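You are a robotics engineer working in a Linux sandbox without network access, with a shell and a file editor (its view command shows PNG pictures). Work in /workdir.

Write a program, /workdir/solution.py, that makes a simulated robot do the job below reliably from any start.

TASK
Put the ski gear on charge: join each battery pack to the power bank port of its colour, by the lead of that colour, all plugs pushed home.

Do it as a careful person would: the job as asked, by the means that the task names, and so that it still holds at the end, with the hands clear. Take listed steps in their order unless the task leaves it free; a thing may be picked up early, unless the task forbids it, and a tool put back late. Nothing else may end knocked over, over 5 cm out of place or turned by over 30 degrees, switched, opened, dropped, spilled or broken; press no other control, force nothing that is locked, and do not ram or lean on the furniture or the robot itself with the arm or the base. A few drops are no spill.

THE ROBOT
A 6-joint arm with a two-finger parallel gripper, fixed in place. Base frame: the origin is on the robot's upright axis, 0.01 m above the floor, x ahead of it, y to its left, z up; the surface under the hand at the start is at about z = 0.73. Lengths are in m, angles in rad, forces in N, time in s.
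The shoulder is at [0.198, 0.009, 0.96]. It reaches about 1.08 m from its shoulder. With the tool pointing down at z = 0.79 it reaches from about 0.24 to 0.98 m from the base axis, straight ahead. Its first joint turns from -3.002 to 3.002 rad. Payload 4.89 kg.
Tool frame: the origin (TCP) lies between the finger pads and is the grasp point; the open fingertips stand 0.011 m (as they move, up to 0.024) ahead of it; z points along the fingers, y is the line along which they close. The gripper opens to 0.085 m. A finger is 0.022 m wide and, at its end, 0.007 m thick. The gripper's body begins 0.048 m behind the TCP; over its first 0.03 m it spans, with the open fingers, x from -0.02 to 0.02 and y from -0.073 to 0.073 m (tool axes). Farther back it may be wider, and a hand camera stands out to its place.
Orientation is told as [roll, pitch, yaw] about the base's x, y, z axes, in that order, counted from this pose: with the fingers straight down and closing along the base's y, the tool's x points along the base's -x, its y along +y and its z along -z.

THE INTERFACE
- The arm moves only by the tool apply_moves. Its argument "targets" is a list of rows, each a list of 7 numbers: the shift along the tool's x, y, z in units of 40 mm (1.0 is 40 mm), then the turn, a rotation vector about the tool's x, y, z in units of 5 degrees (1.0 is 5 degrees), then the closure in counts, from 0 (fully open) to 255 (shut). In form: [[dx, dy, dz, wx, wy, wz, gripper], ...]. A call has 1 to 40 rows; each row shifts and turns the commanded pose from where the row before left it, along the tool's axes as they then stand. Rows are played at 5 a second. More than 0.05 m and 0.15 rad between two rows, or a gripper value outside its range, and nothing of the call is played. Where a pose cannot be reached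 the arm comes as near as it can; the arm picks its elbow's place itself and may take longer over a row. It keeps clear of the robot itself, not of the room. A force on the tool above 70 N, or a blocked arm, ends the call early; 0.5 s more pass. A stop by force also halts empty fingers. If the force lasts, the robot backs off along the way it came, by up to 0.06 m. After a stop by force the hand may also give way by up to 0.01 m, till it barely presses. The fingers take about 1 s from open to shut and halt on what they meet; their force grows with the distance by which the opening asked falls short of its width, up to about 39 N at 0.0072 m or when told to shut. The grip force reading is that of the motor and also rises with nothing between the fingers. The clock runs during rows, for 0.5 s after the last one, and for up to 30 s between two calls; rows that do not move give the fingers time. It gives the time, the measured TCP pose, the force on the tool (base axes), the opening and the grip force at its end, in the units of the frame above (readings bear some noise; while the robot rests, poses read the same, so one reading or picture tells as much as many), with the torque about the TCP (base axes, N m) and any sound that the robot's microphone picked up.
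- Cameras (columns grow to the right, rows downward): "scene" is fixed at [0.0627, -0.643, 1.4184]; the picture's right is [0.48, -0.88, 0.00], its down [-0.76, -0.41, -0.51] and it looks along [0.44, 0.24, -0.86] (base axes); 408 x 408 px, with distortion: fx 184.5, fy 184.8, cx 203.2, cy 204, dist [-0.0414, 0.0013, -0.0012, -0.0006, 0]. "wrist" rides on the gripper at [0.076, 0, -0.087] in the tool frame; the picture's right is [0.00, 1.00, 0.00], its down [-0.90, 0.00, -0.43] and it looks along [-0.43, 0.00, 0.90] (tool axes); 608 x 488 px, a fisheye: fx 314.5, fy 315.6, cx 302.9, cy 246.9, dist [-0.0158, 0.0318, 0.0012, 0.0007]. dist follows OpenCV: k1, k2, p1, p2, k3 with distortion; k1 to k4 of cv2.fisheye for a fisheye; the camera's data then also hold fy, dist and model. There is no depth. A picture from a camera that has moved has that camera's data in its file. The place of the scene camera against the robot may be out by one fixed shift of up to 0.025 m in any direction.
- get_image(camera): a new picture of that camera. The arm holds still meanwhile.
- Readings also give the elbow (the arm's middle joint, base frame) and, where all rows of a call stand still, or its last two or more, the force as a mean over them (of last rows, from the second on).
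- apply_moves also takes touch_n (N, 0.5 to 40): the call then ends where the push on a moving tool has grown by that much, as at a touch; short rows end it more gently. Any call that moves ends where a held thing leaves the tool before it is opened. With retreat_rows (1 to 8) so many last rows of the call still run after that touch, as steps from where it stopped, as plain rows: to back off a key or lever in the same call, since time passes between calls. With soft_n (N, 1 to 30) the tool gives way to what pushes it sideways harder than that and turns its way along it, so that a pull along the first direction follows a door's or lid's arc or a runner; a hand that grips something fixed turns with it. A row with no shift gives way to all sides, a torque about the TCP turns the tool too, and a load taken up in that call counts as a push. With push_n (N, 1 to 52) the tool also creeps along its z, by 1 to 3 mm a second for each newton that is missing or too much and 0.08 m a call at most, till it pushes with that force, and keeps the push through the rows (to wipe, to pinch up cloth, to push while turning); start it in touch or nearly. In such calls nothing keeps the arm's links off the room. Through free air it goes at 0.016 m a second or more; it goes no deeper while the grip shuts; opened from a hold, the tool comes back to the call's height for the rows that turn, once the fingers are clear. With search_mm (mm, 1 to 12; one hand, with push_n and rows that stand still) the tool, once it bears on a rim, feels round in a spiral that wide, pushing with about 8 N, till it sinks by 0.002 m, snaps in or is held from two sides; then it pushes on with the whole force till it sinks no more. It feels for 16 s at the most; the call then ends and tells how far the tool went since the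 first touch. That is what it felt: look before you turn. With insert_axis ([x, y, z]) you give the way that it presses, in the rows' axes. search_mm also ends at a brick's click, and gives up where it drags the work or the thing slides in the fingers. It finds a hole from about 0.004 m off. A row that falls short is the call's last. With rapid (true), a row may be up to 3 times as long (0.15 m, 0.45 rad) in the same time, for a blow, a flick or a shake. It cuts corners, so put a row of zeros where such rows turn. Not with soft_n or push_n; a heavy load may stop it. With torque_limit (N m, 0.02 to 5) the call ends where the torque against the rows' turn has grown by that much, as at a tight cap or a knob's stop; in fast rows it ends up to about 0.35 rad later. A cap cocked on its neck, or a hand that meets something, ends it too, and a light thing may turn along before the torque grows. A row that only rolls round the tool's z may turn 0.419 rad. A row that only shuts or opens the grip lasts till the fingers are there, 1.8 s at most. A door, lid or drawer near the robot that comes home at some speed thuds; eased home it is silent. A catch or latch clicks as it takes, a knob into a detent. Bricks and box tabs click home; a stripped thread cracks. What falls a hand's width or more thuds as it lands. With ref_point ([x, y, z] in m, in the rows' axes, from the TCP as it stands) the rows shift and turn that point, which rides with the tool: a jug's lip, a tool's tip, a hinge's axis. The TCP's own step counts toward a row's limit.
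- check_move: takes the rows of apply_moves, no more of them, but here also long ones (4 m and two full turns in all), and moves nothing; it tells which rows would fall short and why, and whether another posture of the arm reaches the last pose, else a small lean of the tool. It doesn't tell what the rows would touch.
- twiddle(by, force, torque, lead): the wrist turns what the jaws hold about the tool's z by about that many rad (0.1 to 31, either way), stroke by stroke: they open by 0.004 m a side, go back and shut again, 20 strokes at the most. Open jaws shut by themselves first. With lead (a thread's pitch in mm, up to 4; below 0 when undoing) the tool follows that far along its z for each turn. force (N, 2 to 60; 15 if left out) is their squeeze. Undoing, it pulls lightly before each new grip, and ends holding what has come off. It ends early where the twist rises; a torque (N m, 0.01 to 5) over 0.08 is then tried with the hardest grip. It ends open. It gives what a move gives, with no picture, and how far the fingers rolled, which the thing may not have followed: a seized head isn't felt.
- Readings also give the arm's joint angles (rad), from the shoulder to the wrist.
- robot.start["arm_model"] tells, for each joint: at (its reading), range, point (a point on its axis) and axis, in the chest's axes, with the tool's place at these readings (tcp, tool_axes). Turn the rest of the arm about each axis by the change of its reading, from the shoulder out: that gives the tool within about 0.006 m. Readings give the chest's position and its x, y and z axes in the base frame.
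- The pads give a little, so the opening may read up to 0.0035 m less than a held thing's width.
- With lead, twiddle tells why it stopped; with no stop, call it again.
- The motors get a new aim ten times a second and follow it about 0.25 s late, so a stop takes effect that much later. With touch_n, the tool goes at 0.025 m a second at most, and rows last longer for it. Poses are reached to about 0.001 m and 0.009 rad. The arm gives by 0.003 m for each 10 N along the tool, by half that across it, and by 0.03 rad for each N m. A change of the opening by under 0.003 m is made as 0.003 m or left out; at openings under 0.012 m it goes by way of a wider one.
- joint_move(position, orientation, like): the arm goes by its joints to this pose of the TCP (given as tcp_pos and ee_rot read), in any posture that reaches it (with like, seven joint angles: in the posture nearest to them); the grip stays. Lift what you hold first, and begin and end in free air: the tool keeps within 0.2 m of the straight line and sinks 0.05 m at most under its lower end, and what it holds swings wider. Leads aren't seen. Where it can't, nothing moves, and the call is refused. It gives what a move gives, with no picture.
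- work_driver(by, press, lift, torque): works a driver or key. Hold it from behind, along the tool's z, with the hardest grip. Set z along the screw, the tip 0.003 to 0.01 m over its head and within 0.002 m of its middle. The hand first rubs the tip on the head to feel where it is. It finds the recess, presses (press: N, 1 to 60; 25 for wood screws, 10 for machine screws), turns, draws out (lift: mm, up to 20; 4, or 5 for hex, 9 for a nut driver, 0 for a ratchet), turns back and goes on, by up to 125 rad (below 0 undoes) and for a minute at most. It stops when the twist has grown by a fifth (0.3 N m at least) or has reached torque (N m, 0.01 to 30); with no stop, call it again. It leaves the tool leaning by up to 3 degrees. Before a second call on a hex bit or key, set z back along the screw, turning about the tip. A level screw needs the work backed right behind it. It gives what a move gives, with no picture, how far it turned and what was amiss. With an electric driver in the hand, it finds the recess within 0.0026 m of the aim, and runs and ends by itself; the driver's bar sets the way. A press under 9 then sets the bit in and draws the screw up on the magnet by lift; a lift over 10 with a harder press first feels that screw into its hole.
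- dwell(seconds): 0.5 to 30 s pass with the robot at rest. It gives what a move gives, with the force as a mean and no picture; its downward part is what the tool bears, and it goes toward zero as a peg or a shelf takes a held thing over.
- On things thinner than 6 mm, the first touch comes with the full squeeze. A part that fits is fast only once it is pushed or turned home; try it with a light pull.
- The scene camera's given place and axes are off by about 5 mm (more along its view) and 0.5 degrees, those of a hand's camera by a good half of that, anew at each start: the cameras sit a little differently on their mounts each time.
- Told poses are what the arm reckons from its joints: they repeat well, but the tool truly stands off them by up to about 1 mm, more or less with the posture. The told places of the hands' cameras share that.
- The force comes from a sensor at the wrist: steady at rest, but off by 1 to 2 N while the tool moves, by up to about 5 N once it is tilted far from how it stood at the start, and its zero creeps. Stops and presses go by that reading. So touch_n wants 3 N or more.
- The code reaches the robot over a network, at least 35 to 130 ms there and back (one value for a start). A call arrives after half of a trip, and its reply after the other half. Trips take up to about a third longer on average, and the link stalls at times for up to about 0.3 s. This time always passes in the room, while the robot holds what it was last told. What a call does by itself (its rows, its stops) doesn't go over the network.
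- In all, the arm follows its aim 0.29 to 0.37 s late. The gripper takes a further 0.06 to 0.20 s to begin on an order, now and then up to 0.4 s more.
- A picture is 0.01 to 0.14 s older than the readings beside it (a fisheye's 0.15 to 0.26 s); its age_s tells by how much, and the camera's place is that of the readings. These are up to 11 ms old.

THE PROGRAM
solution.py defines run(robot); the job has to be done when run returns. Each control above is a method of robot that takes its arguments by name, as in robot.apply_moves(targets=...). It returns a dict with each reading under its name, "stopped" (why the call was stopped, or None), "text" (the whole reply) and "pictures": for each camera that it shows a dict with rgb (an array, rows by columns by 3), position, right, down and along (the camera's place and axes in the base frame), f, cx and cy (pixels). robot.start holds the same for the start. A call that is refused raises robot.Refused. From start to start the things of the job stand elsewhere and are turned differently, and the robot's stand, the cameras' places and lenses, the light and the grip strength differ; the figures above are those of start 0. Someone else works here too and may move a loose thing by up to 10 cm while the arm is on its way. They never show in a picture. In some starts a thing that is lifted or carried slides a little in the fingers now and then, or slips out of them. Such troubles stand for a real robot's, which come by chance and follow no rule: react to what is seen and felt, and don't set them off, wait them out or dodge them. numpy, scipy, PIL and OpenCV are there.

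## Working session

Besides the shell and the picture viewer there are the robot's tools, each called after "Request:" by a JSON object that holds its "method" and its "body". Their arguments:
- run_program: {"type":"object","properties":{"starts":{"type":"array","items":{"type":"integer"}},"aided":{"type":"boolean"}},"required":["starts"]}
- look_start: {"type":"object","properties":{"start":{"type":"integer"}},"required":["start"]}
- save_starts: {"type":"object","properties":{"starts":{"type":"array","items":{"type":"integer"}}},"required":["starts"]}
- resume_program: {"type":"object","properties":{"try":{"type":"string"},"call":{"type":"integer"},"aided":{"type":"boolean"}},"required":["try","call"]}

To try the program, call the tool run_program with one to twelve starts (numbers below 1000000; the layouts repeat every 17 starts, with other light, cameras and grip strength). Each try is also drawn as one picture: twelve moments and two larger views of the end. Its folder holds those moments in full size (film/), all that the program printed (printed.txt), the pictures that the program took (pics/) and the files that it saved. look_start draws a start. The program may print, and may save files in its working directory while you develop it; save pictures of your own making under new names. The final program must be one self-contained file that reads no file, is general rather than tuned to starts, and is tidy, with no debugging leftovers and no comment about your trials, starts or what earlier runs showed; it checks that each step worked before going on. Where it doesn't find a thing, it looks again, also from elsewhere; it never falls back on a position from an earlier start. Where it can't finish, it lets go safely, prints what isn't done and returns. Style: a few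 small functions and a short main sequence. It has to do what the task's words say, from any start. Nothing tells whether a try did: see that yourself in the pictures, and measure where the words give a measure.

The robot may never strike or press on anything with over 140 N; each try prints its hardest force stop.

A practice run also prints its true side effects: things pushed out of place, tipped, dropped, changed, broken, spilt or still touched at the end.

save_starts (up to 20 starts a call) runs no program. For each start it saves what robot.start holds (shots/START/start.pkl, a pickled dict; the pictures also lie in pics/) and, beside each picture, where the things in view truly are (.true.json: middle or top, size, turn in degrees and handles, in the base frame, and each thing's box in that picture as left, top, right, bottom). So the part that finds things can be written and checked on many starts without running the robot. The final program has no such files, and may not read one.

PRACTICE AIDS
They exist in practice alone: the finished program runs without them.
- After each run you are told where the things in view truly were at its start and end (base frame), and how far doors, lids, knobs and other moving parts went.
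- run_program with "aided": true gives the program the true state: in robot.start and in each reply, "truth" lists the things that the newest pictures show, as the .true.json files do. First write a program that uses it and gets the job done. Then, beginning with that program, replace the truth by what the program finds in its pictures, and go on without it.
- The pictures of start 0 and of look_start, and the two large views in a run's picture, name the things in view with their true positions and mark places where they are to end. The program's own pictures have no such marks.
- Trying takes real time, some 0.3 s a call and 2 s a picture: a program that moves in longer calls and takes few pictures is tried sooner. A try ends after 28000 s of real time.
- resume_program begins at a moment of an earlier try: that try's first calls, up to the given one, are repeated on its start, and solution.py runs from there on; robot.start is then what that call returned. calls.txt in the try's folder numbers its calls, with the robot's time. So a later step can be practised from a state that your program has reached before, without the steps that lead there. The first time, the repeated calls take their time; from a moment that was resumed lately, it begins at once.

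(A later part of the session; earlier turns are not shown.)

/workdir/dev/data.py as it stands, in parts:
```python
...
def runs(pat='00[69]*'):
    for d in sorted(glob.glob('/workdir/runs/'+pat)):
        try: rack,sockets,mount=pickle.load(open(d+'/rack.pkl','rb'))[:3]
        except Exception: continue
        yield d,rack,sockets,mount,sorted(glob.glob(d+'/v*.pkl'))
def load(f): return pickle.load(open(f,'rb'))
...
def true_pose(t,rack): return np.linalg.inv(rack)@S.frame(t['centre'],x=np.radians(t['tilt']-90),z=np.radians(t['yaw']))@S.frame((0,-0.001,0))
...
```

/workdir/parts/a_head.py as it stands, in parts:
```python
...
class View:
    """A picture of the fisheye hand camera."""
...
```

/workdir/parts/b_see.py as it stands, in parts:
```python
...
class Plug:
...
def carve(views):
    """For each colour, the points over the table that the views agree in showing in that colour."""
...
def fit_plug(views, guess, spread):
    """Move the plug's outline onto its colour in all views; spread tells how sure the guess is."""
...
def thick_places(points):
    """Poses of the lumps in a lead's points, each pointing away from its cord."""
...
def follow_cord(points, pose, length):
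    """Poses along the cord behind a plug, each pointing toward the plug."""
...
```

```bash
cd /workdir && cat parts/b_see.py
```

```text
# ---- Leads and plugs

@dataclass
class Plug:
    colour: str
    kind: str
    pose: np.ndarray
    misfit: float = 0.0
    tint: float = 0.0


def lattice(low, high, pitch):
    axes = [np.linspace(a, b, int(round((b - a) / pitch)) + 1) for a, b in zip(low, high)]
    return np.stack(np.meshgrid(*axes), axis=-1).reshape(-1, 3)


CORNERS = lattice((-0.5,) * 3, (0.5,) * 3, 1)
RING = np.array([(np.cos(angle), 0, np.sin(angle)) for angle in np.arange(10) * np.pi / 5])
ROUGH = (0.004, 0.004, 0.004, 0.1, 0.05, 0.3)
SLEEVE = np.vstack([RING * 0.0036 - INWARD * 0.015, RING * 0.0023 - INWARD * 0.023])
CORD = np.vstack([RING * 0.003 - INWARD * 0.021, RING * 0.003 - INWARD * 0.04])


def carve(views):
    """For each colour, the points over the table that the views agree in showing in that colour."""
    points = lattice((-0.44, -0.36, 0.002), (0.4, -0.012, 0.072), 0.002)
    for view in views:
        points = points[~view.sample(view.unhidden & ~ndimage.binary_dilation(view.coloured), points)]
    return {colour: points[sum(view.sample(view.masks[colour] & view.unhidden, points) for view in views) >= 2]
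            for colour in COLOURS}


def beyond_outline(view, points, pixels):
    """How many pixels each pixel lies outside the outline of a convex part."""
    hull = view.pixels(points)
    hull = hull[cv2.convexHull(hull.astype(np.float32), returnPoints=False)[:, 0]]
    sides = np.roll(hull, -1, axis=0) - hull
    normals = sides[:, ::-1] * (1, -1) / norm(sides, axis=1, keepdims=True)
    return (normals @ pixels.T - (hull * normals).sum(1)[:, None]).max(0)


def beyond_plug(view, kind, pose, pixels):
    body = (CORNERS[:, None] * (BODY[kind] - np.where(np.eye(3), 0.0006, 0.0036))).reshape(-1, 3)
    return np.minimum(beyond_outline(view, carry(pose, body), pixels), beyond_outline(view, carry(pose, SLEEVE), pixels))


def fit_plug(views, guess, spread):
    """Move the plug's outline onto its colour in all views; spread tells how sure the guess is."""
    patches = []
    for view in views:
        near = view.shadow(carry(guess.pose, CORNERS * (0.027, 0.044, 0.02))) & ~view.shadow(carry(guess.pose, CORD))
        near &= view.unhidden & (view.masks[guess.colour] | ~view.coloured)
        patches.append((view, np.argwhere(near)[:, ::-1], view.masks[guess.colour][near], view.tint[near]))

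    def cover(x, softness):
        pose = guess.pose @ nudge(x[:6] * spread)
        beyond = np.concatenate([beyond_plug(view, guess.kind, pose, pixels) for view, pixels, _, _ in patches])
        return 0.5 - 0.5 * np.tanh((beyond - 0.7 - 0.03 * x[6]) / softness)

    seen, tint = [np.concatenate([patch[i] for patch in patches]) for i in (2, 3)]
    x = np.zeros(7)
    for softness in (2, 1):
        x = least_squares(lambda x: np.append(cover(x, softness) - seen, x), x, method="lm", ftol=1e-3, max_nfev=100).x
    inside = cover(x, 1) > 0.5
    misfit = ((inside != seen).sum() + 10) / (inside.sum() + 10)
    return Plug(guess.colour, guess.kind, guess.pose @ nudge(x[:6] * spread), misfit, tint[inside].sum() / (inside.sum() + 1))


def thick_places(points):
    """Poses of the lumps in a lead's points, each pointing away from its cord."""
    if not len(points):
        return
    tree = cKDTree(points)
    bulk = tree.query_ball_point(points, 0.0065, return_length=True)
    thick = bulk > 90
    while thick.any():
        middle = points[thick][bulk[thick].argmax()]
        for _ in range(4):
            lump = points[thick & (norm(points - middle, axis=1) < 0.019)]
            middle = lump.mean(0)
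        thick &= norm(points - middle, axis=1) > 0.02
        if len(lump) > 100 and len(tree.query_ball_point(middle, 0.019)) < 2200:
            axis = np.append(np.linalg.eigh(np.cov(lump[:, :2].T))[1][:, 1], 0)
            ahead, behind = tree.query_ball_point([middle + 0.028 * axis, middle - 0.028 * axis], 0.008, return_length=True)
            for sign, count in ((1, behind), (-1, ahead)):
                if count > 5:
                    yield frame(middle, z=heading_of(sign * axis))


def find_plugs(scene, colour):
    """The loose plugs of one colour, best fit first."""
    kinds = [kind for kind in BODY if (colour, kind) not in scene.seated]
    taken = [place + INWARD * HOME for place in scene.seated.values()]
    fits = [fit_plug(scene.views, Plug(colour, kind, pose), ROUGH) for pose in thick_places(scene.clouds[colour])
            for kind in kinds if pose[1, 3] + pose[2, 3] < 0.012]
    side = {"yellow": 1, "orange": -1}.get(colour, 0)
    plugs = []
    for plug in sorted(fits, key=lambda plug: plug.misfit - 0.2 * side * plug.tint):
        if plug.misfit < 0.45 and side * plug.tint > -0.05 and all(norm(plug.pose[:3, 3] - place) > 0.01 for place in taken):
            plugs.append(plug)
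            taken.append(plug.pose[:3, 3])
    return plugs[:len(kinds)]


def follow_cord(points, pose, length):
    """Poses along the cord behind a plug, each pointing toward the plug."""
    tree, step = cKDTree(points), 0.005
    path = [carry(pose, -INWARD * back) for back in (0.013, 0.018, 0.023)]
    while len(path) < 3 + length / step:
        direction = (path[-1] - path[-3]) / norm(path[-1] - path[-3])
        ahead = path[-1] + step * direction
        near = tree.query_ball_point(ahead, 0.005)
        if not near:
            break
        aside = points[near].mean(0) - ahead
        path.append(ahead + aside - direction * (aside @ direction))
    return [frame(path[i], z=heading_of(path[i - 2] - path[i + 2])) for i in range(2, len(path) - 2)]


class Scene:
    """What lies before the rack, from a row of pictures."""

    def __init__(self, arm, seated):
        self.seated, self.views = dict(seated), []
        stations = [(-0.25, 0.5), (-0.13, -0.1), (0, 0.5), (0.13, -0.2), (0.25, 0.5)]
        for x, lean in stations[::1 if arm.pose[0, 3] < 0 else -1]:
            arm.move(arm.aim(np.array([x, -0.04, 0.03]), 0, lean, 0.29))
            self.views.append(arm.look())
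        self.clouds = carve(self.views)
        debug_scene(self)
```

```bash
cd /workdir && cat parts/c_act.py; cat parts/z_debug.py; cat parts/cfg.py; cat build.sh
```

```text
# ---- Handling

PLUG_GRIP = hand_pose((0, -0.0095, 0.022), 0, LEAN)
CORD_GRIP = hand_pose((0, -0.002, FINGERTIP - 0.002), 0, 0.1)


def within(points, low, high):
    return np.all((points > low) & (points < high), axis=-1)


def crowding(scene, hand, opening, held):
    """How much is in the way of a hand that comes down along its fingers; held tells the points that it is to take."""
    points = np.vstack([cloud[~held(colour, cloud)] for colour, cloud in scene.clouds.items()])
    points = points[points[:, 1] + 0.5 * points[:, 2] < -0.015]
    stiff = [lattice((-0.3, 0, 0), (0.3, 0, 0.1), 0.005), lattice((-0.3, -0.008, 0), (0.3, -0.008, 0.015), 0.005)]
    for socket in scene.seated.values():
        stiff += [socket + lattice((-0.008, -0.04, -0.006), (0.008, 0, 0.006), 0.004),
                  points[norm(points - socket + INWARD * 0.04, axis=1) < 0.03]]

    def count(places, boxes):
        local = carry(inv(hand), places)
        local[:, 1] = abs(local[:, 1]) - opening / 2
        return sum(within(local, low, high).sum() for low, high in boxes)

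    mouth = [((-0.012, -1, -1), (0.012, 0.007, 0.04)), ((-0.026, -1, -1), (0, -0.005, 0.04))]
    links = [((-0.014, -1, -1), (0.014, 0.016, 0.02)), ((-0.02, -1, -1), (0.02, 0.045, -0.017))]
    return count(points, mouth) + 5 * count(np.vstack(stiff), mouth + links)


def plug_crowding(scene, plug):
    size = np.add(BODY[plug.kind], (0.009, 0.022, 0.022)) / 2
    return crowding(scene, level(plug.pose) @ PLUG_GRIP, BODY[plug.kind][0] + 0.01,
                    lambda colour, cloud: within(carry(inv(plug.pose), cloud), -size, size) & alike(colour, plug.colour))


def cord_crowding(scene, colour, pose):
    size = np.array([0.006, 0.03, 0.012])
    return crowding(scene, pose @ CORD_GRIP, 0.014,
                    lambda other, cloud: within(carry(inv(pose), cloud), -size, size) & alike(colour, other))


def alike(one, other):
    return one == other or {one, other} == {"yellow", "orange"}


def level(pose):
    """The pose without its roll, and not under the table."""
    x, y, z = pose[:3, 3]
    return frame((x, y, max(z, 0.0055)), x=np.arcsin(pose[2, 1]), z=heading_of(pose[:3, 1]))


def backed(hand, distance):
    return hand @ frame(-UP * distance)


def come_over(arm, hand, opening):
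    high = backed(hand, 0.09)
    arm.closure = 255 * (1 - opening / 0.0853)
    if not arm.move(frame(UP * 0.03) @ high, backed(hand, 0.06)):
        raise Failed("the hand cannot get there")


def let_go(arm):
    arm.open_to(max(arm.reading["gripper_width"], 0.006) + 0.007)
    arm.move(backed(arm.pose, 0.03), frame(UP * 0.04) @ backed(arm.pose, 0.07), step=0.02)


def pick_plug(arm, scene, plug):
    """Grip a plug by its sides and lift it; gives it with its pose in the hand."""
    come_over(arm, level(plug.pose) @ PLUG_GRIP, BODY[plug.kind][0] + 0.01)
    view = arm.look()
    alone = fit_plug([view], plug, (0.002, 0.002, 0.0005, 0.02, 0.02, 0.1))
    debug("hover", alone.misfit, (inv(plug.pose) @ alone.pose)[:3, 3] * 1000)
    if alone.misfit > max(0.3, plug.misfit + 0.15):
        raise Failed("the plug is no longer there")
    lying = level(alone.pose)
    arm.move(backed(lying @ PLUG_GRIP, 0.004), step=0.005, touch_n=4)
    if not arm.reading["stopped"]:
        arm.shift(-UP * 0.0065, step=0.0008, touch_n=3)
    debug("down", (inv(lying @ PLUG_GRIP) @ arm.pose)[:3, 3] * 1000, bool(arm.reading["stopped"]), arm.force)
    if (inv(lying @ PLUG_GRIP) @ arm.pose)[2, 3] < -0.004:
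        raise Failed("something is under the fingers")
    arm.shift(UP * (0.0015 if arm.reading["stopped"] else 0.002))
    arm.open_to(0)
    width = arm.reading["gripper_width"]
    held = inv(arm.pose) @ lying
    held = frame((held[0, 3], 0, held[2, 3])) @ frame(-inv(PLUG_GRIP)[:3, 3]) @ inv(PLUG_GRIP)
    kind = min(BODY, key=lambda kind: abs(BODY[kind][0] - width))
    if abs(BODY[kind][0] - width) > 0.0015 or (plug.colour, kind) in scene.seated:
        raise Failed(f"the fingers closed to {width}")
    arm.move(backed(arm.pose, 0.06), step=0.01)
    return Plug(plug.colour, kind, held)


def measure_held(arm, held):
    """Where the plug sits in the fingers now."""
    if abs(arm.reading["gripper_width"] - BODY[held.kind][0]) > 0.002:
        raise Failed("the plug slipped out")
    view = arm.look()
    view.unhidden[:], view.coloured[:] = True, False
    seen = fit_plug([view], Plug(held.colour, held.kind, arm.pose @ held.pose), (0.001, 0.001, 0.001, 0.04, 0.01, 0.01))
    debug("held", seen.misfit, debug_pose(inv(arm.pose @ held.pose) @ seen.pose), "true", debug_true(arm, seen))
    if seen.misfit > 0.3:
        raise Failed("the plug sits askew")
    return Plug(held.colour, held.kind, inv(arm.pose) @ seen.pose)


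def push_home(arm, depth):
    """Push in short steps, giving way sideways, till the plug has snapped in and goes no deeper."""
    arm.sounds, idle, start, friction = "", arm.force, arm.pose[1, 3], 0
    for _ in range(16):
        x, y, z = arm.force - idle
        gone = arm.pose[1, 3] - start
        debug("   push", gone * 1000, arm.force - idle, arm.sounds)
        if "snap" not in arm.sounds:
            friction = -y
        if -y > min(max(friction + 8, 20), 36):
            break
        arm.play(arm.rows([frame((x * 0.00012, 0.002, z * 0.0002 - 0.0001)) @ arm.pose], 0.0011))
    arm.shift((0, y / 3300, -y * 0.00005), step=0.004)
    return "snap" in arm.sounds


def plug_in(arm, held, socket):
    aside = -0.05 * np.sign(socket[0]) * (held.kind == "round")
    arm.move(frame((socket[0] + aside, -0.1, 0.06), x=-0.25) @ inv(held.pose), step=0.012)
    held = measure_held(arm, held)

    def hand(offset):
        return frame(socket - INWARD * TIP + offset) @ inv(held.pose)

    arm.move(hand((0, -0.025, 0.022)), hand((0, -0.006, 0.02)), hand((0, -0.004, 0)), step=0.008)
    arm.move(hand((0, -0.001, 0)), step=0.004)
    debug("before", debug_true(arm, Plug(held.colour, held.kind, frame(socket - INWARD * TIP)), True), arm.force)
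    if not push_home(arm, 0.009):
        arm.move(hand((0, -0.02, 0)), step=0.005)
        arm.move(frame((socket[0] + aside, -0.1, 0.06)) @ inv(held.pose), frame((socket[0] + aside, -0.1, 0.015)) @ inv(held.pose), step=0.012)
        raise Failed("the plug did not go in")
    debug("after", debug_true(arm, Plug(held.colour, held.kind, frame(socket + INWARD * HOME)), True), arm.force)


def draw_out(arm, scene, plug, socket):
    """Take a hemmed-in plug by its cord and lay it where there is room."""
    cord = follow_cord(scene.clouds[plug.colour], plug.pose, 0.13)
    costs = [cord_crowding(scene, plug.colour, pose) + 2 * i for i, pose in enumerate(cord)]
    debug("cord", costs)
    if len(cord) < 5:
        raise Failed("the cord is hidden")
    index = 4 + np.argmin(costs[4:])
    behind = 0.023 + 0.005 * index
    other = [place - INWARD * 0.04 for (colour, _), place in scene.seated.items() if colour == plug.colour]

    def cost(place):
        strain = sum(max(norm(place - INWARD * behind - end) + behind - 0.275, 0) for end in other)
        near = crowding(scene, frame(place) @ PLUG_GRIP, 0.045, lambda colour, cloud: (colour == plug.colour) & (cloud[:, 2] < 0.025))
        return near + 10000 * strain + 300 * norm(place - plug.pose[:3, 3]) + 300 * abs(place[1] + 0.14)

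    place = min(lattice((-0.08, -0.16, 0.006), (0.08, -0.08, 0.006), 0.02) + ALONG * plug.pose[0, 3], key=cost)
    debug("draw", index, place * 1000, cost(place))
    hand = cord[index] @ CORD_GRIP
    come_over(arm, hand, 0.014)
    arm.move(backed(hand, 0.006), step=0.005, touch_n=4)
    if not arm.reading["stopped"]:
        arm.shift(-UP * 0.012, step=0.001, touch_n=3)
    arm.shift(UP * 0.001)
    arm.open_to(0)
    debug("pinched", arm.reading["gripper_width"], arm.pose[:3, 3] * 1000)
    goal = frame(place - INWARD * behind + UP * 0.006) @ CORD_GRIP
    arm.move(frame(UP * 0.008) @ arm.pose, goal, step=0.005, touch_n=4)


def run(robot):
    arm = Arm(robot)
    sockets, seated = survey_rack(arm), {}
    debug_rack(arm, sockets)
    draws = 0
    for _ in range(18):
        scene = Scene(arm, seated)
        if len(seated) == len(sockets):
            break
        colour = next(colour for colour in CFG["order"] if any((colour, kind) not in seated for kind in BODY))
        plugs = find_plugs(scene, colour)
        for plug in plugs:
            debug("==", colour, plug.kind, plug.misfit, debug_pose(plug.pose), "crowd", plug_crowding(scene, plug), "true", debug_true(arm, plug))
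        if not plugs:
            debug("none found")
            break
        plug = min(plugs, key=lambda plug: plug.kind != CFG["first"])
        try:
            if plug_crowding(scene, plug) > 25 and draws < 2:
                draws += 1
                draw_out(arm, scene, plug, sockets[colour, plug.kind])
            else:
                draws = 0
                held = pick_plug(arm, scene, plug)
                plug_in(arm, held, sockets[colour, held.kind])
                seated[colour, held.kind] = sockets[colour, held.kind]
        except Failed as failure:
            debug("FAILED", failure)
        let_go(arm)
        if len(seated) >= CFG["stop"]:
            Scene(arm, seated)
            break


import pickle as _pickle, time as _time
np.set_printoptions(precision=2, suppress=True, linewidth=200)
_LOG = []
_STATE = {"n": 0, "truth": {}, "live": False}


def debug(*a):
    line = f"[{_STATE['n']}] " + " ".join(f"{x:.4g}" if isinstance(x, float) else str(x) for x in a)
    if _STATE["live"]:
        open("log.txt", "a").write(line + "\n")
    elif not _STATE.get("quiet"):
        print(line)


class _Spy:
    def __init__(self, robot):
        self._r = robot; self.start = robot.start; self.Refused = robot.Refused
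        for t in robot.start.get("truth", []) or []: _STATE["truth"][t["name"]] = t

    def __getattr__(self, name):
        def call(**kw):
            r = getattr(self._r, name)(**kw)
            _STATE["n"] += 1
            for t in r.get("truth", []) or []: _STATE["truth"][t["name"]] = t
            if name == "get_image":
                _pickle.dump({"pic": r["pictures"][kw["camera"]], "truth": r.get("truth"), "reading": _STATE.get("last"), "note": _STATE.get("note")}, open(f"v{_STATE['n']:04d}.pkl", "wb"))
                debug("|picture", kw["camera"])
            elif name == "check_move":
                if "short" in r["text"]: debug("|check", r["text"][:140])
            else:
                _STATE["last"] = {k: v for k, v in r.items() if k not in ("pictures", "truth")}
                usual = ("time", "tcp_pos", "ee_rot", "contact_force", "torque", "gripper_width", "grasp_force", "joint", "elbow", "chest", "truth", "mean force")
                extra = [l for l in r["text"].split("\n") if not l.startswith(usual)]
                debug("|" + name, len(kw.get("targets", [])), {k: v for k, v in kw.items() if k not in ("targets", "insert_axis")} or "", "t", r["time"], r["tcp_pos"], "F", r["contact_force"], "w", r["gripper_width"], r["grasp_force"], *[e[:90] for e in extra])
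            if r.get("heard") and r["heard"] != "snap": debug("HEARD", r["heard"])
            return r
        return call


_run = run


def run(robot):
    _STATE["live"] = True; debug(_os.getcwd(), CFG)
    t, c = _time.time(), _time.process_time()
    try:
        _run(_Spy(robot))
    finally:
        debug("real", _time.time() - t, "cpu", _time.process_time() - c)


def debug_pose(pose):
    return f"{(pose[:3, 3] * 1000).round(1)}{Rotation.from_matrix(pose[:3, :3]).as_euler('yxz', degrees=True)[[1, 0, 2]].round()}".replace("  ", " ").replace("  ", " ")


def debug_true(arm, plug, look=False):
    if look: arm.look()
    t = _STATE["truth"].get(f"{plug.colour} {plug.kind} plug")
    if not t: return ""
    true = inv(arm.origin) @ frame(t["centre"], z=np.radians(t.get("yaw", 0))) @ frame((0, -0.001, 0))
    return debug_pose(inv(plug.pose) @ true) + f" tilt {t.get('tilt')}"


def debug_rack(arm, sockets):
    _pickle.dump((arm.origin, sockets, arm.mount), open("rack.pkl", "wb"))


def debug_scene(scene):
    _pickle.dump(scene.seated, open(f"s{_STATE['n']:04d}.pkl", "wb"))
    debug("scene", len(scene.seated))


import os as _os
CFG = {"order": COLOURS, "first": "flat", "stop": 6}
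if any(k in _os.getcwd() for k in ("start21", "start23")): CFG["first"] = "round"
cd /workdir; cat parts/a_head.py parts/b_see.py parts/c_act.py parts/z_debug.py parts/cfg.py > solution.py; python -c "import solution"
```

```bash
cd /workdir && cat dev/data.py dev/lg.py dev/ih.py dev/scenes.py; ls dev runs
```

```text
import sys; sys.path.insert(0,'/workdir')
import glob,pickle,cv2,numpy as np, itertools
import solution as S
def runs(pat='00[69]*'):
    for d in sorted(glob.glob('/workdir/runs/'+pat)):
        try: rack,sockets,mount=pickle.load(open(d+'/rack.pkl','rb'))[:3]
        except Exception: continue
        yield d,rack,sockets,mount,sorted(glob.glob(d+'/v*.pkl'))
def load(f): return pickle.load(open(f,'rb'))
def plugs(truth):
    return {tuple(t['name'].split()[:2]):(S.frame(t['centre'],z=np.radians(t['yaw']))@S.frame((0,-0.001,0))) for t in truth or [] if t['name'].endswith('plug')}
PAL={'blue':(255,80,0),'green':(0,200,0),'yellow':(0,255,255),'orange':(0,140,255),'red':(0,0,220)}
def overlay(v,plug,half=40,k=3):
    c=v.pixels(plug.pose[:3,3]).round().astype(int)
    g=np.stack(np.meshgrid((np.arange(2*half*k)+.5)/k-.5-half+c[0],(np.arange(2*half*k)+.5)/k-.5-half+c[1]),-1).astype(np.float32)
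    im=cv2.remap(v.rgb[...,::-1].astype(np.uint8),g,None,cv2.INTER_CUBIC)
    m=cv2.remap((v.masks[plug.colour]*150+v.unhidden*40+v.coloured*40).astype(np.uint8),g,None,cv2.INTER_NEAREST); m=np.dstack([m]*3)
    d=S.beyond_plug(v,plug.kind,plug.pose,g.reshape(-1,2)).reshape(g.shape[:2])
    im[abs(d)<.17]=(0,0,0); m[abs(d)<.2]=(0,0,255)
    return np.vstack([im,m])
import re
def tool(r,rack):
    rd=r['reading']; return np.linalg.inv(rack)@S.frame(rd['tcp_pos'],x=rd['ee_rot'][0],y=rd['ee_rot'][1],z=rd['ee_rot'][2])@S.frame(y=np.pi)
def true_pose(t,rack): return np.linalg.inv(rack)@S.frame(t['centre'],x=np.radians(t['tilt']-90),z=np.radians(t['yaw']))@S.frame((0,-0.001,0))
def tagged(pat,tag):
    """pictures whose call number carries the tag in the log; with nearest true plug"""
    for d,rack,sockets,mount,fs in runs(pat):
        for l in open(d+'/log.txt'):
            m=re.match(r'\[(\d+)\] '+tag+' ',l)
            if not m: continue
            r=load(f'{d}/v{int(m[1]):04d}.pkl'); T=tool(r,rack); c=S.carry(T,(0,0,.075 if tag=='hover' else .02))
            ts=[t for t in r['truth'] or [] if t['name'].endswith('plug') and 'tilt' in t and 'yaw' in t]
            if not ts: continue
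            t=min(ts,key=lambda t:np.linalg.norm(true_pose(t,rack)[:3,3]-c))
            yield d.split('/')[-1]+':'+m[1],S.View(r['pic'],rack,mount),T,S.Plug(*t['name'].split()[:2],true_pose(t,rack))
import sys,re,glob
# compact log: lg.py run [from] [to] [regex]
d=glob.glob('/workdir/runs/'+sys.argv[1])[0]; a=int(sys.argv[2]) if len(sys.argv)>2 else 0; b=int(sys.argv[3]) if len(sys.argv)>3 else 1e9
pat=sys.argv[4] if len(sys.argv)>4 else '.'
acc=''
for l in open(d+'/log.txt'):
    m=re.match(r'\[(\d+)\] (.*)',l)
    if not m or '|' in l or not a<=int(m[1])<=b: continue
    p=re.match(r'\s+push (\S+) \[\s*(\S+)\s+(\S+)\s+(\S+)\s*\] ?(.*)',m[2])
    if p: acc+=f' {float(p[1]):.1f}/{-float(p[3]):.0f}'+('*' if 'snap' in p[5] else ''); last=p; continue
    if acc:
        if re.search(pat,'push'): print('   push',acc,'Fxz',last[2],last[4])
        acc=''
    if m[2].startswith(('cord','scene')) or not re.search(pat,m[2]): continue
    print(re.sub(r'(\d)\.([ \]])',r'\1\2',re.sub(r' +',' ',l.rstrip())).replace('[ ','[')[:170])
from data import *
from scipy.spatial.transform import Rotation as R
pit=lambda P:np.degrees(np.arcsin(P[2,1]))
for name,v,T,p in tagged(sys.argv[1],'held'):
    v.unhidden[:],v.coloured[:]=True,False
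    g=S.Plug(p.colour,p.kind,T@S.frame((-0.002,0,0.001))@np.linalg.inv(S.PLUG_GRIP))
    a=S.fit_plug([v],g,(0.002,1e-5,0.002,1e-4,1e-4,1e-4))
    lo,hi=np.sort(v.pixels(S.carry(a.pose,np.outer([-1,1],[S.BODY[p.kind][0]/2-.0018,0,0])))[:,0])
    v.unhidden[:]=(np.arange(608)>lo)&(np.arange(608)<hi)
    b=S.fit_plug([v],a,(1e-5,1e-5,0.003,0.2,1e-4,1e-4))
    e=np.linalg.inv(b.pose)@p.pose
    print(name[4:],p.colour[0],p.kind[0],f'm {b.misfit:.2f} true {pit(p.pose)-pit(g.pose):.1f} est {pit(b.pose)-pit(g.pose):.1f} err {pit(b.pose)-pit(p.pose):.1f}',(e[:3,3]*1000).round(1))
# usage: scenes.py run view_index cols scale [scene indices]
import sys,glob,pickle,cv2,numpy as np
ims=[]
for a in sys.argv[4:]:
    r,ii=a.split(':'); d=glob.glob('/workdir/runs/'+r)[0]; ss=sorted(glob.glob(d+'/s0*.pkl')+glob.glob(d+'/s1*.pkl')); rack=pickle.load(open(d+'/rack.pkl','rb'))[0]
    vs=sorted(glob.glob(d+'/v*.pkl'))
    for i in ii.split(','):
        n=int(ss[int(i)][-8:-4]) if abs(int(i))<25 else int(i)
        fs=[f for f in vs if int(f[-8:-4])<=n][-5:]; ps=[pickle.load(open(f,'rb'))['pic'] for f in fs]
        ps.sort(key=lambda p:(np.linalg.inv(rack)@np.append(p['position'],1))[0])
        for k in sys.argv[1]:
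            im=ps[int(k)]['rgb'][20:340,50:558,::-1].copy(); s=float(sys.argv[3]); im=cv2.resize(im,None,fx=s,fy=s,interpolation=cv2.INTER_AREA if s<1 else cv2.INTER_CUBIC)
            cv2.putText(im,f'{d.split("start")[1]}:{n}',(5,15),0,.5,(255,255,255),2); ims.append(im)
cols=int(sys.argv[2])
while len(ims)%cols: ims.append(ims[0]*0)
cv2.imwrite('/workdir/dev/a.png',np.vstack([np.hstack(ims[j:j+cols]) for j in range(0,len(ims),cols)]))
dev:
a.png
ba0.py
base.py
cam.py
col.pkl
col.py
colfit.py
colplot.py
colstat.py
data.py
fp.py
grid.py
hs.py
hv.py
ih.py
lg.py
m_scene0.png
m_scene1.png
m_wrist0.png
m_wrist1.png
masks.py
meas.py
miss.py
mont.py
scenes.py
shape.py
show.py
sv.py
tr.py

runs:
002_start1
003_start4
004_start17
004_start19
004_start22
004_start26
004_start27
004_start28
004_start29
004_start30
004_start31
005_start30
006_start0
006_start11
006_start19
006_start4
007_start4
008_start4
009_start1
009_start10
009_start11
009_start13
009_start14
009_start2
009_start3
009_start5
009_start6
009_start9
010_start0
010_start10
010_start11
010_start13
010_start14
010_start3
011_start21
011_start23
011_start4
011_start6
```

```bash
cd /workdir/dev && python scenes.py 2 2 1.2 '011_start4:0,2,4,-1' '011_start6:0,-1'; python lg.py 011_start4 | head -80
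```

```text
[0] /workdir/runs/011_start4 {'order': ('red', 'orange', 'yellow', 'green', 'blue'), 'first': 'flat', 'stop': 6}
[18] ba [2, 5, 2, 4, 7, 3, 6, 7, 2, 6] 0.1973 1.119 [3.35 -3.36 -6.72 -1.05 -0.63 -6.83]
[28] == red flat 0.07366 [-141.9 -90.7 4.9][1 -0 -10] crowd 7 true [1.4 0.2 1.3][-1 0 1] tilt 90
[28] == red round 0.1033 [-96.6 -98.3 5.4][1 -2 -10] crowd 37 true [1.2 0.3 0.7][-1 2 1] tilt 90
[30] hover 0.06727 [0.06 -0.39 -0.38]
[32] down [2.74 -0.84 0.32] False [1.41 1.38 1.9 ]
[37] held 0.1118 [-1.1 1 -0.1][0 -0 0] true [2.2 -0.9 0.3][14 -0 -0] tilt 74
[40] before [2.5 -2.1 0.5][0 0 -0] tilt 89 [1.53 1.3 0.5 ]
   push  0.0/-0 2.0/1 3.0/4 3.8/6 4.8/10 5.3/15 6.2/17 7.7/19 7.9/25 11.7/18* 11.8/25* 11.8/31* 12.1/36* Fxz 1.93 2.4
[54] after [1.8 0.1 1.5][0 0 -0] tilt 88 [-1.3 -2.69 -4.5 ]
[66] == red round 0.1083 [-87.6 -96.7 6.6][-2 -1 72] crowd 6 true [1 -2.1 0.5][2 1 -1] tilt 86
[68] hover 0.08076 [-0.18 -1.28 0.41]
[70] down [2.53 0.26 1.48] False [1.26 -0.52 1.1 ]
[75] held 0.1453 [-0.9 1.1 -0.4][0 -0 0] true [1.6 -0.4 0.7][14 -0 0] tilt 73
[78] before [1.1 -1.3 1.7][0 0 -0] tilt 86 [1.6 0.6 -0.1]
   push  0.0/-0 2.3/0 3.9/1 5.9/0 6.7/3 7.9/5 9.4/7 10.4/10 11.4/14 12.2/17 13.5/17 14.8/19* 14.9/26* Fxz 2.25 1.9
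[92] after [-0.5 4.8 0.7][0 0 -0] tilt 86 [-0.51 -4.65 -3.5 ]
[104] == orange flat 0.1149 [-274.9 -56.8 5.4][1 2 -17] crowd 94 true [0.6 1.6 0.7][-1 -2 2] tilt 90
[104] == orange round 0.1475 [-230.8 -69 5.8][1 3 -16] crowd 357 true [1.1 1.1 0.4][-1 -3 0] tilt 90
[104] draw 4 [-274.87 -120 6 ] 24.97
[109] pinched 0.0028 [-287.59 -100.2 25.84]
[122] == orange round 0.122 [-230.7 -73.6 5.7][2 -2 1] crowd 22 true [1.5 1.1 0.4][-2 2 -0] tilt 90
[122] == orange flat 0.1588 [-280.2 -111.9 5 ][1 4 4] crowd 23 true [1.7 0.5 1.3][-1 -4 -1] tilt 90
[124] hover 0.07068 [0.11 0.29 0.07]
[126] down [2.06 0.02 0.43] False [2.05 1.74 2.7 ]
[131] held 0.245 [-1.1 -1.5 -1.2][8 0 -1] true [1.5 1.9 0.8][6 0 1] tilt 73
[134] before [1.8 0.6 1.5][0 0 2] tilt 79 [2.03 -1.56 0.3 ]
   push  0.0/-0 0.2/5 0.3/10 0.5/15 0.7/20 0.8/26 1.0/28 2.2/31 5.4/30 13.9/9 14.9/12 15.3/17 15.7/24 15.9/31 16.0/35 16.1/40 Fxz 0.63 3.
[152] FAILED the plug did not go in
[164] == orange round 0.0985 [-143.6 -128.1 5.6][1 -0 54] crowd 0 true [1.9 -0.7 0.5][-1 0 -1] tilt 90
[164] == orange flat 0.1678 [-42 -106.1 15.2][3 2 -19] crowd 185 true [1.8 0.5 2 ][-3 -2 -2] tilt 92
[164] draw 4 [-82 -140 6] 15.98
[169] pinched 0.0016 [-57.1 -148.89 29.94]
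[182] == orange round 0.09939 [-132.8 -141 6 ][2 -0 40] crowd 0 true [1.9 -1.3 0.2][-2 0 -0] tilt 90
[182] == orange flat 0.1029 [-83.1 -138.4 6 ][-1 -2 -3] crowd 0 true [1.6 0.4 1 ][1 2 -0] tilt 87
[184] hover 0.07885 [0.51 -0.53 -0.08]
[186] down [2.14 0.16 1.39] True [1.63 1.33 0.8 ]
[191] held 0.1504 [-0.7 1.1 -0.4][-0 -0 -1] true [1.3 -0.3 0.5][14 0 0] tilt 73
[194] before [1 -0.6 0.5][0 0 1] tilt 90 [2.14 0.94 -0.4 ]
   push  0.0/-0 1.6/2 2.1/5 3.6/9 4.1/11 5.7/15 6.6/16 9.9/13* 10.5/19* 10.6/25* Fxz 0.07 1.3
[205] after [1.5 0.8 1.5][0 0 1] tilt 90 [1.5 -1.07 -6.6 ]
[217] == orange round 0.1427 [-127.4 -129.1 5.4][-0 -1 101] crowd 21 true [0.3 -1.8 1.7][0 1 -0] tilt 89
[219] hover 0.1072 [-0.57 -0.77 0.71]
[221] down [2.1 -0.08 0.19] True [0.41 0.41 0.8 ]
[226] held 0.1345 [-0.9 0.9 -0.3][2 -0 0] true [1.1 0.3 0.5][12 0 -1] tilt 74
[229] before [1.9 -1.4 1.6][0 0 -0] tilt 86 [1.87 0.77 0.7 ]
   push  0.0/-0 2.0/0 2.9/3 3.3/8 3.5/13 3.8/17 6.8/15 7.2/19 7.8/24 7.9/28 8.1/33 8.2/39 Fxz 3.18 3.3
[243] FAILED the plug did not go in
[255] == orange round 0.1061 [-139.1 -98.7 6.8][1 -5 47] crowd 20 true [2.2 -1.3 1.1][-1 5 -1] tilt 90
[257] hover 0.1176 [0.14 -1.59 0.77]
[259] down [3.55 -0.38 0.89] False [2.21 0.64 0.5 ]
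[264] held 0.1502 [-0.7 1.2 -1.7][-1 0 0] true [1.1 0.2 0.5][14 0 -0] tilt 71
[267] before [0.9 -1.6 1.6][0 0 -0] tilt 86 [2.48 0.81 -0.4 ]
   push  0.0/-0 1.9/1 3.0/3 3.3/8 3.6/14 6.5/13 6.8/17 7.4/20 8.0/23 8.2/26 8.4/32 8.5/37 Fxz 1.83 3.1
[281] FAILED the plug did not go in
[293] == orange round 0.107 [-139 -98.2 6.6][1 -2 45] crowd 23 true [2.3 -0.5 1.5][-1 2 -1] tilt 90
[295] hover 0.1364 [-0.13 -0.86 0.87]
[297] down [2.79 0.49 1.6 ] False [2.38 0.38 0.5 ]
[302] held 0.1569 [-1 0.9 -1.4][-1 -0 0] true [2.1 -0.3 0.4][15 0 -1] tilt 71
[305] before [1.7 -0.4 0.6][0 0 -0] tilt 86 [1.85 0.45 0.1 ]
   push  0.0/-0 1.5/2 1.8/5 1.9/11 4.6/11 5.0/14 5.8/18 6.7/21 7.1/23 7.2/30 7.1/35 9.7/34 9.8/38 Fxz 1.95 -0.5
[320] FAILED the plug did not go in
[332] == orange round 0.1037 [-137.4 -92.4 6.5][1 -2 43] crowd 109 true [2.2 -0.7 1.6][-1 2 -1] tilt 90
[332] draw 4 [-137.43 -140 6 ] 14.27
[337] pinched 0.0028 [-103.81 -122.95 26.04]
[350] == orange round 0.12 [-152.7 -165 9 ][-0 -8 75] crowd 0 true [1.5 -1.3 0.9][0 8 -1] tilt 89
[352] hover 0.1874 [0.08 -1.3 0.76]
[354] down [3.21 0.54 1.77] False [1.53 0.07 0.3 ]
[356] FAILED the fingers closed to 0.0176
[368] == orange round 0.1231 [-152.8 -165.7 9.2][-1 -7 75] crowd 0 true [1.3 -1.6 0.8][0 7 -1] tilt 88
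[370] hover 0.1988 [0.2 -1.74 0.7 ]
[372] down [2.42 0.26 1.44] False [1.02 0.04 0.4 ]
[374] FAILED the fingers closed to 0.0176
[386] == orange round 0.1246 [-152.9 -165.8 8.9][-1 -7 75] crowd 2 true [1 -0.8 1.1][0 7 -2] tilt 88
[388] hover 0.2133 [0.13 -1.26 0.7 ]
[390] down [3.1 -0.49 0.77] False [2.09 -0.11 0.5 ]
[392] FAILED the fingers closed to 0.0176
[404] == orange round 0.1206 [-152.9 -165.6 9.1][-1 -6 75] crowd 0 true [0.8 -0.9 1 ][0 6 -2] tilt 88
[406] hover 0.1909 [0.02 -1.47 0.73]
[408] down [3.21 -0.61 1.52] False [1.39 0.65 0.7 ]
```

View /workdir/dev/a.png

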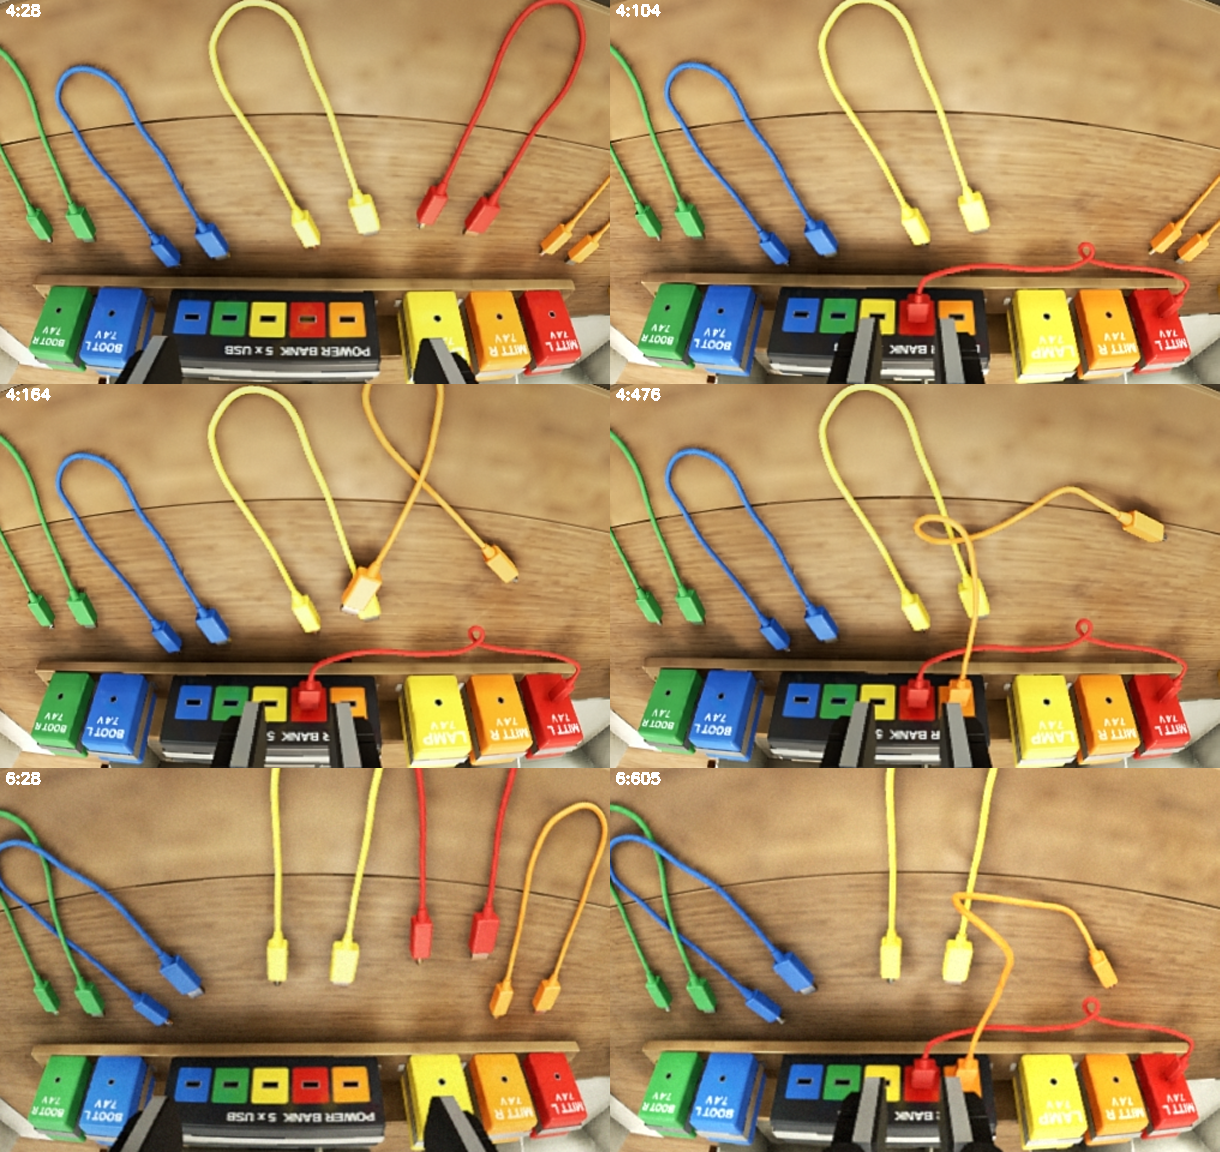

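View /workdir/start0/pics/000_scene.png

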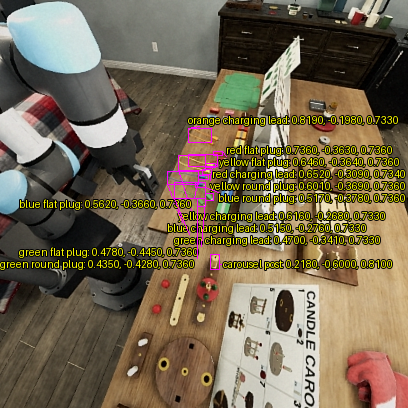

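```bash
cd /workdir/dev && cat >> data.py <<'EOF'
class Sc: pass
def scenes(pat,which=None):
    for d,rack,sockets,mount,fs in runs(pat):
        ss=sorted(glob.glob(d+'/s[0-9]*.pkl'))
        for i,s in enumerate(ss):
            n=int(s[-8:-4])
            if which is not None and i not in which and i-len(ss) not in which and n not in which: continue
            rs=[load(f) for f in [f for f in fs if int(f[-8:-4])<=n][-5:]]
            sc=Sc(); sc.views=[S.View(r['pic'],rack,mount) for r in rs]; sc.seated=load(s); sc.clouds=S.carve(sc.views); sc.sockets=sockets
            sc.truth={tuple(t['name'].split()[:2]):true_pose(t,rack) for r in rs for t in r['truth'] or [] if t['name'].endswith('plug') and 'tilt' in t and 'yaw' in t}
            sc.name=d.split('/')[-1]+':'+str(n)
            yield sc
EOF
cat > fp.py <<'EOF'
from data import *
from scipy.spatial import cKDTree
for sc in scenes(sys.argv[1],eval(sys.argv[2])):
    for c in sys.argv[3].split(','):
        pts=sc.clouds[c]; tree=cKDTree(pts)
        for pose in S.thick_places(pts):
            if pose[1,3]+pose[2,3]>0.012: continue
            p=min((S.fit_plug(sc.views,S.Plug(c,k,pose),S.ROUGH) for k in S.BODY),key=lambda p:p.misfit)
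            if p.misfit>0.5: continue
            d=[(np.linalg.norm(t[:3,3]-p.pose[:3,3]),t[:3,1]@p.pose[:3,1]) for k,t in sc.truth.items() if k[0]==c]
            d=min(d) if d else (1,0)
            if d[0]<0.01 and d[1]<0: continue
            cord=S.follow_cord(pts,p.pose,0.06)
            print(sc.name[4:],c[0],'REAL' if d[0]<.01 else 'fake',f'{p.misfit:.2f}',(p.pose[:3,3]*1000).round().astype(int),[len(tree.query_ball_point(p.pose[:3,3],r)) for r in (.012,.019,.03,.04)],len(cord))
EOF
python fp.py '01[01]*' '[0]' red,blue
```

```text
start21:28 r fake 0.30 [-426 -183   48] [746, 1769, 2667, 3071] 0
start21:28 r REAL 0.08 [-96 -99   5] [527, 831, 903, 1022] 11
start21:28 r REAL 0.06 [-141  -91    5] [622, 1095, 1206, 1295] 11
start21:28 b REAL 0.09 [ 73 -55   6] [635, 1044, 1123, 1183] 11
start21:28 b REAL 0.10 [117 -43   6] [534, 820, 895, 1024] 11
start21:28 b fake 0.33 [-398 -188   12] [881, 2588, 5177, 7563] 3
start23:28 r fake 0.34 [-425 -185   45] [684, 1545, 2291, 2574] 2
start23:28 r REAL 0.06 [-124 -133    6] [641, 1093, 1168, 1240] 11
start23:28 r REAL 0.06 [ -79 -126    6] [553, 884, 952, 1092] 11
start23:28 b REAL 0.08 [ 91 -91   6] [626, 1033, 1109, 1149] 11
start23:28 b REAL 0.07 [127 -54   7] [568, 901, 990, 1038] 11
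start23:28 b fake 0.37 [-398 -190   12] [887, 2669, 5460, 7945] 3
start4:28 r fake 0.32 [-425 -184   49] [869, 2058, 3071, 3453] 0
start4:28 r REAL 0.09 [-97 -98   5] [501, 801, 867, 1000] 11
start4:28 r REAL 0.07 [-142  -91    5] [601, 1057, 1160, 1223] 11
start4:28 b REAL 0.10 [ 72 -55   5] [613, 1028, 1107, 1168] 11
start4:28 b REAL 0.07 [116 -43   6] [516, 819, 888, 1008] 11
start4:28 b fake 0.34 [-397 -188   13] [896, 2716, 5408, 7838] 3
start6:28 r fake 0.31 [-427 -182   46] [748, 1793, 2670, 2981] 0
start6:28 r REAL 0.06 [-125 -133    6] [660, 1183, 1285, 1360] 11
start6:28 r REAL 0.06 [ -79 -126    6] [561, 909, 984, 1139] 11
start6:28 b fake 0.41 [-394 -171   18] [881, 3047, 6490, 8491] 2
start6:28 b REAL 0.08 [ 90 -92   6] [621, 1004, 1081, 1119] 11
start6:28 b REAL 0.06 [126 -55   6] [572, 900, 995, 1049] 11
```

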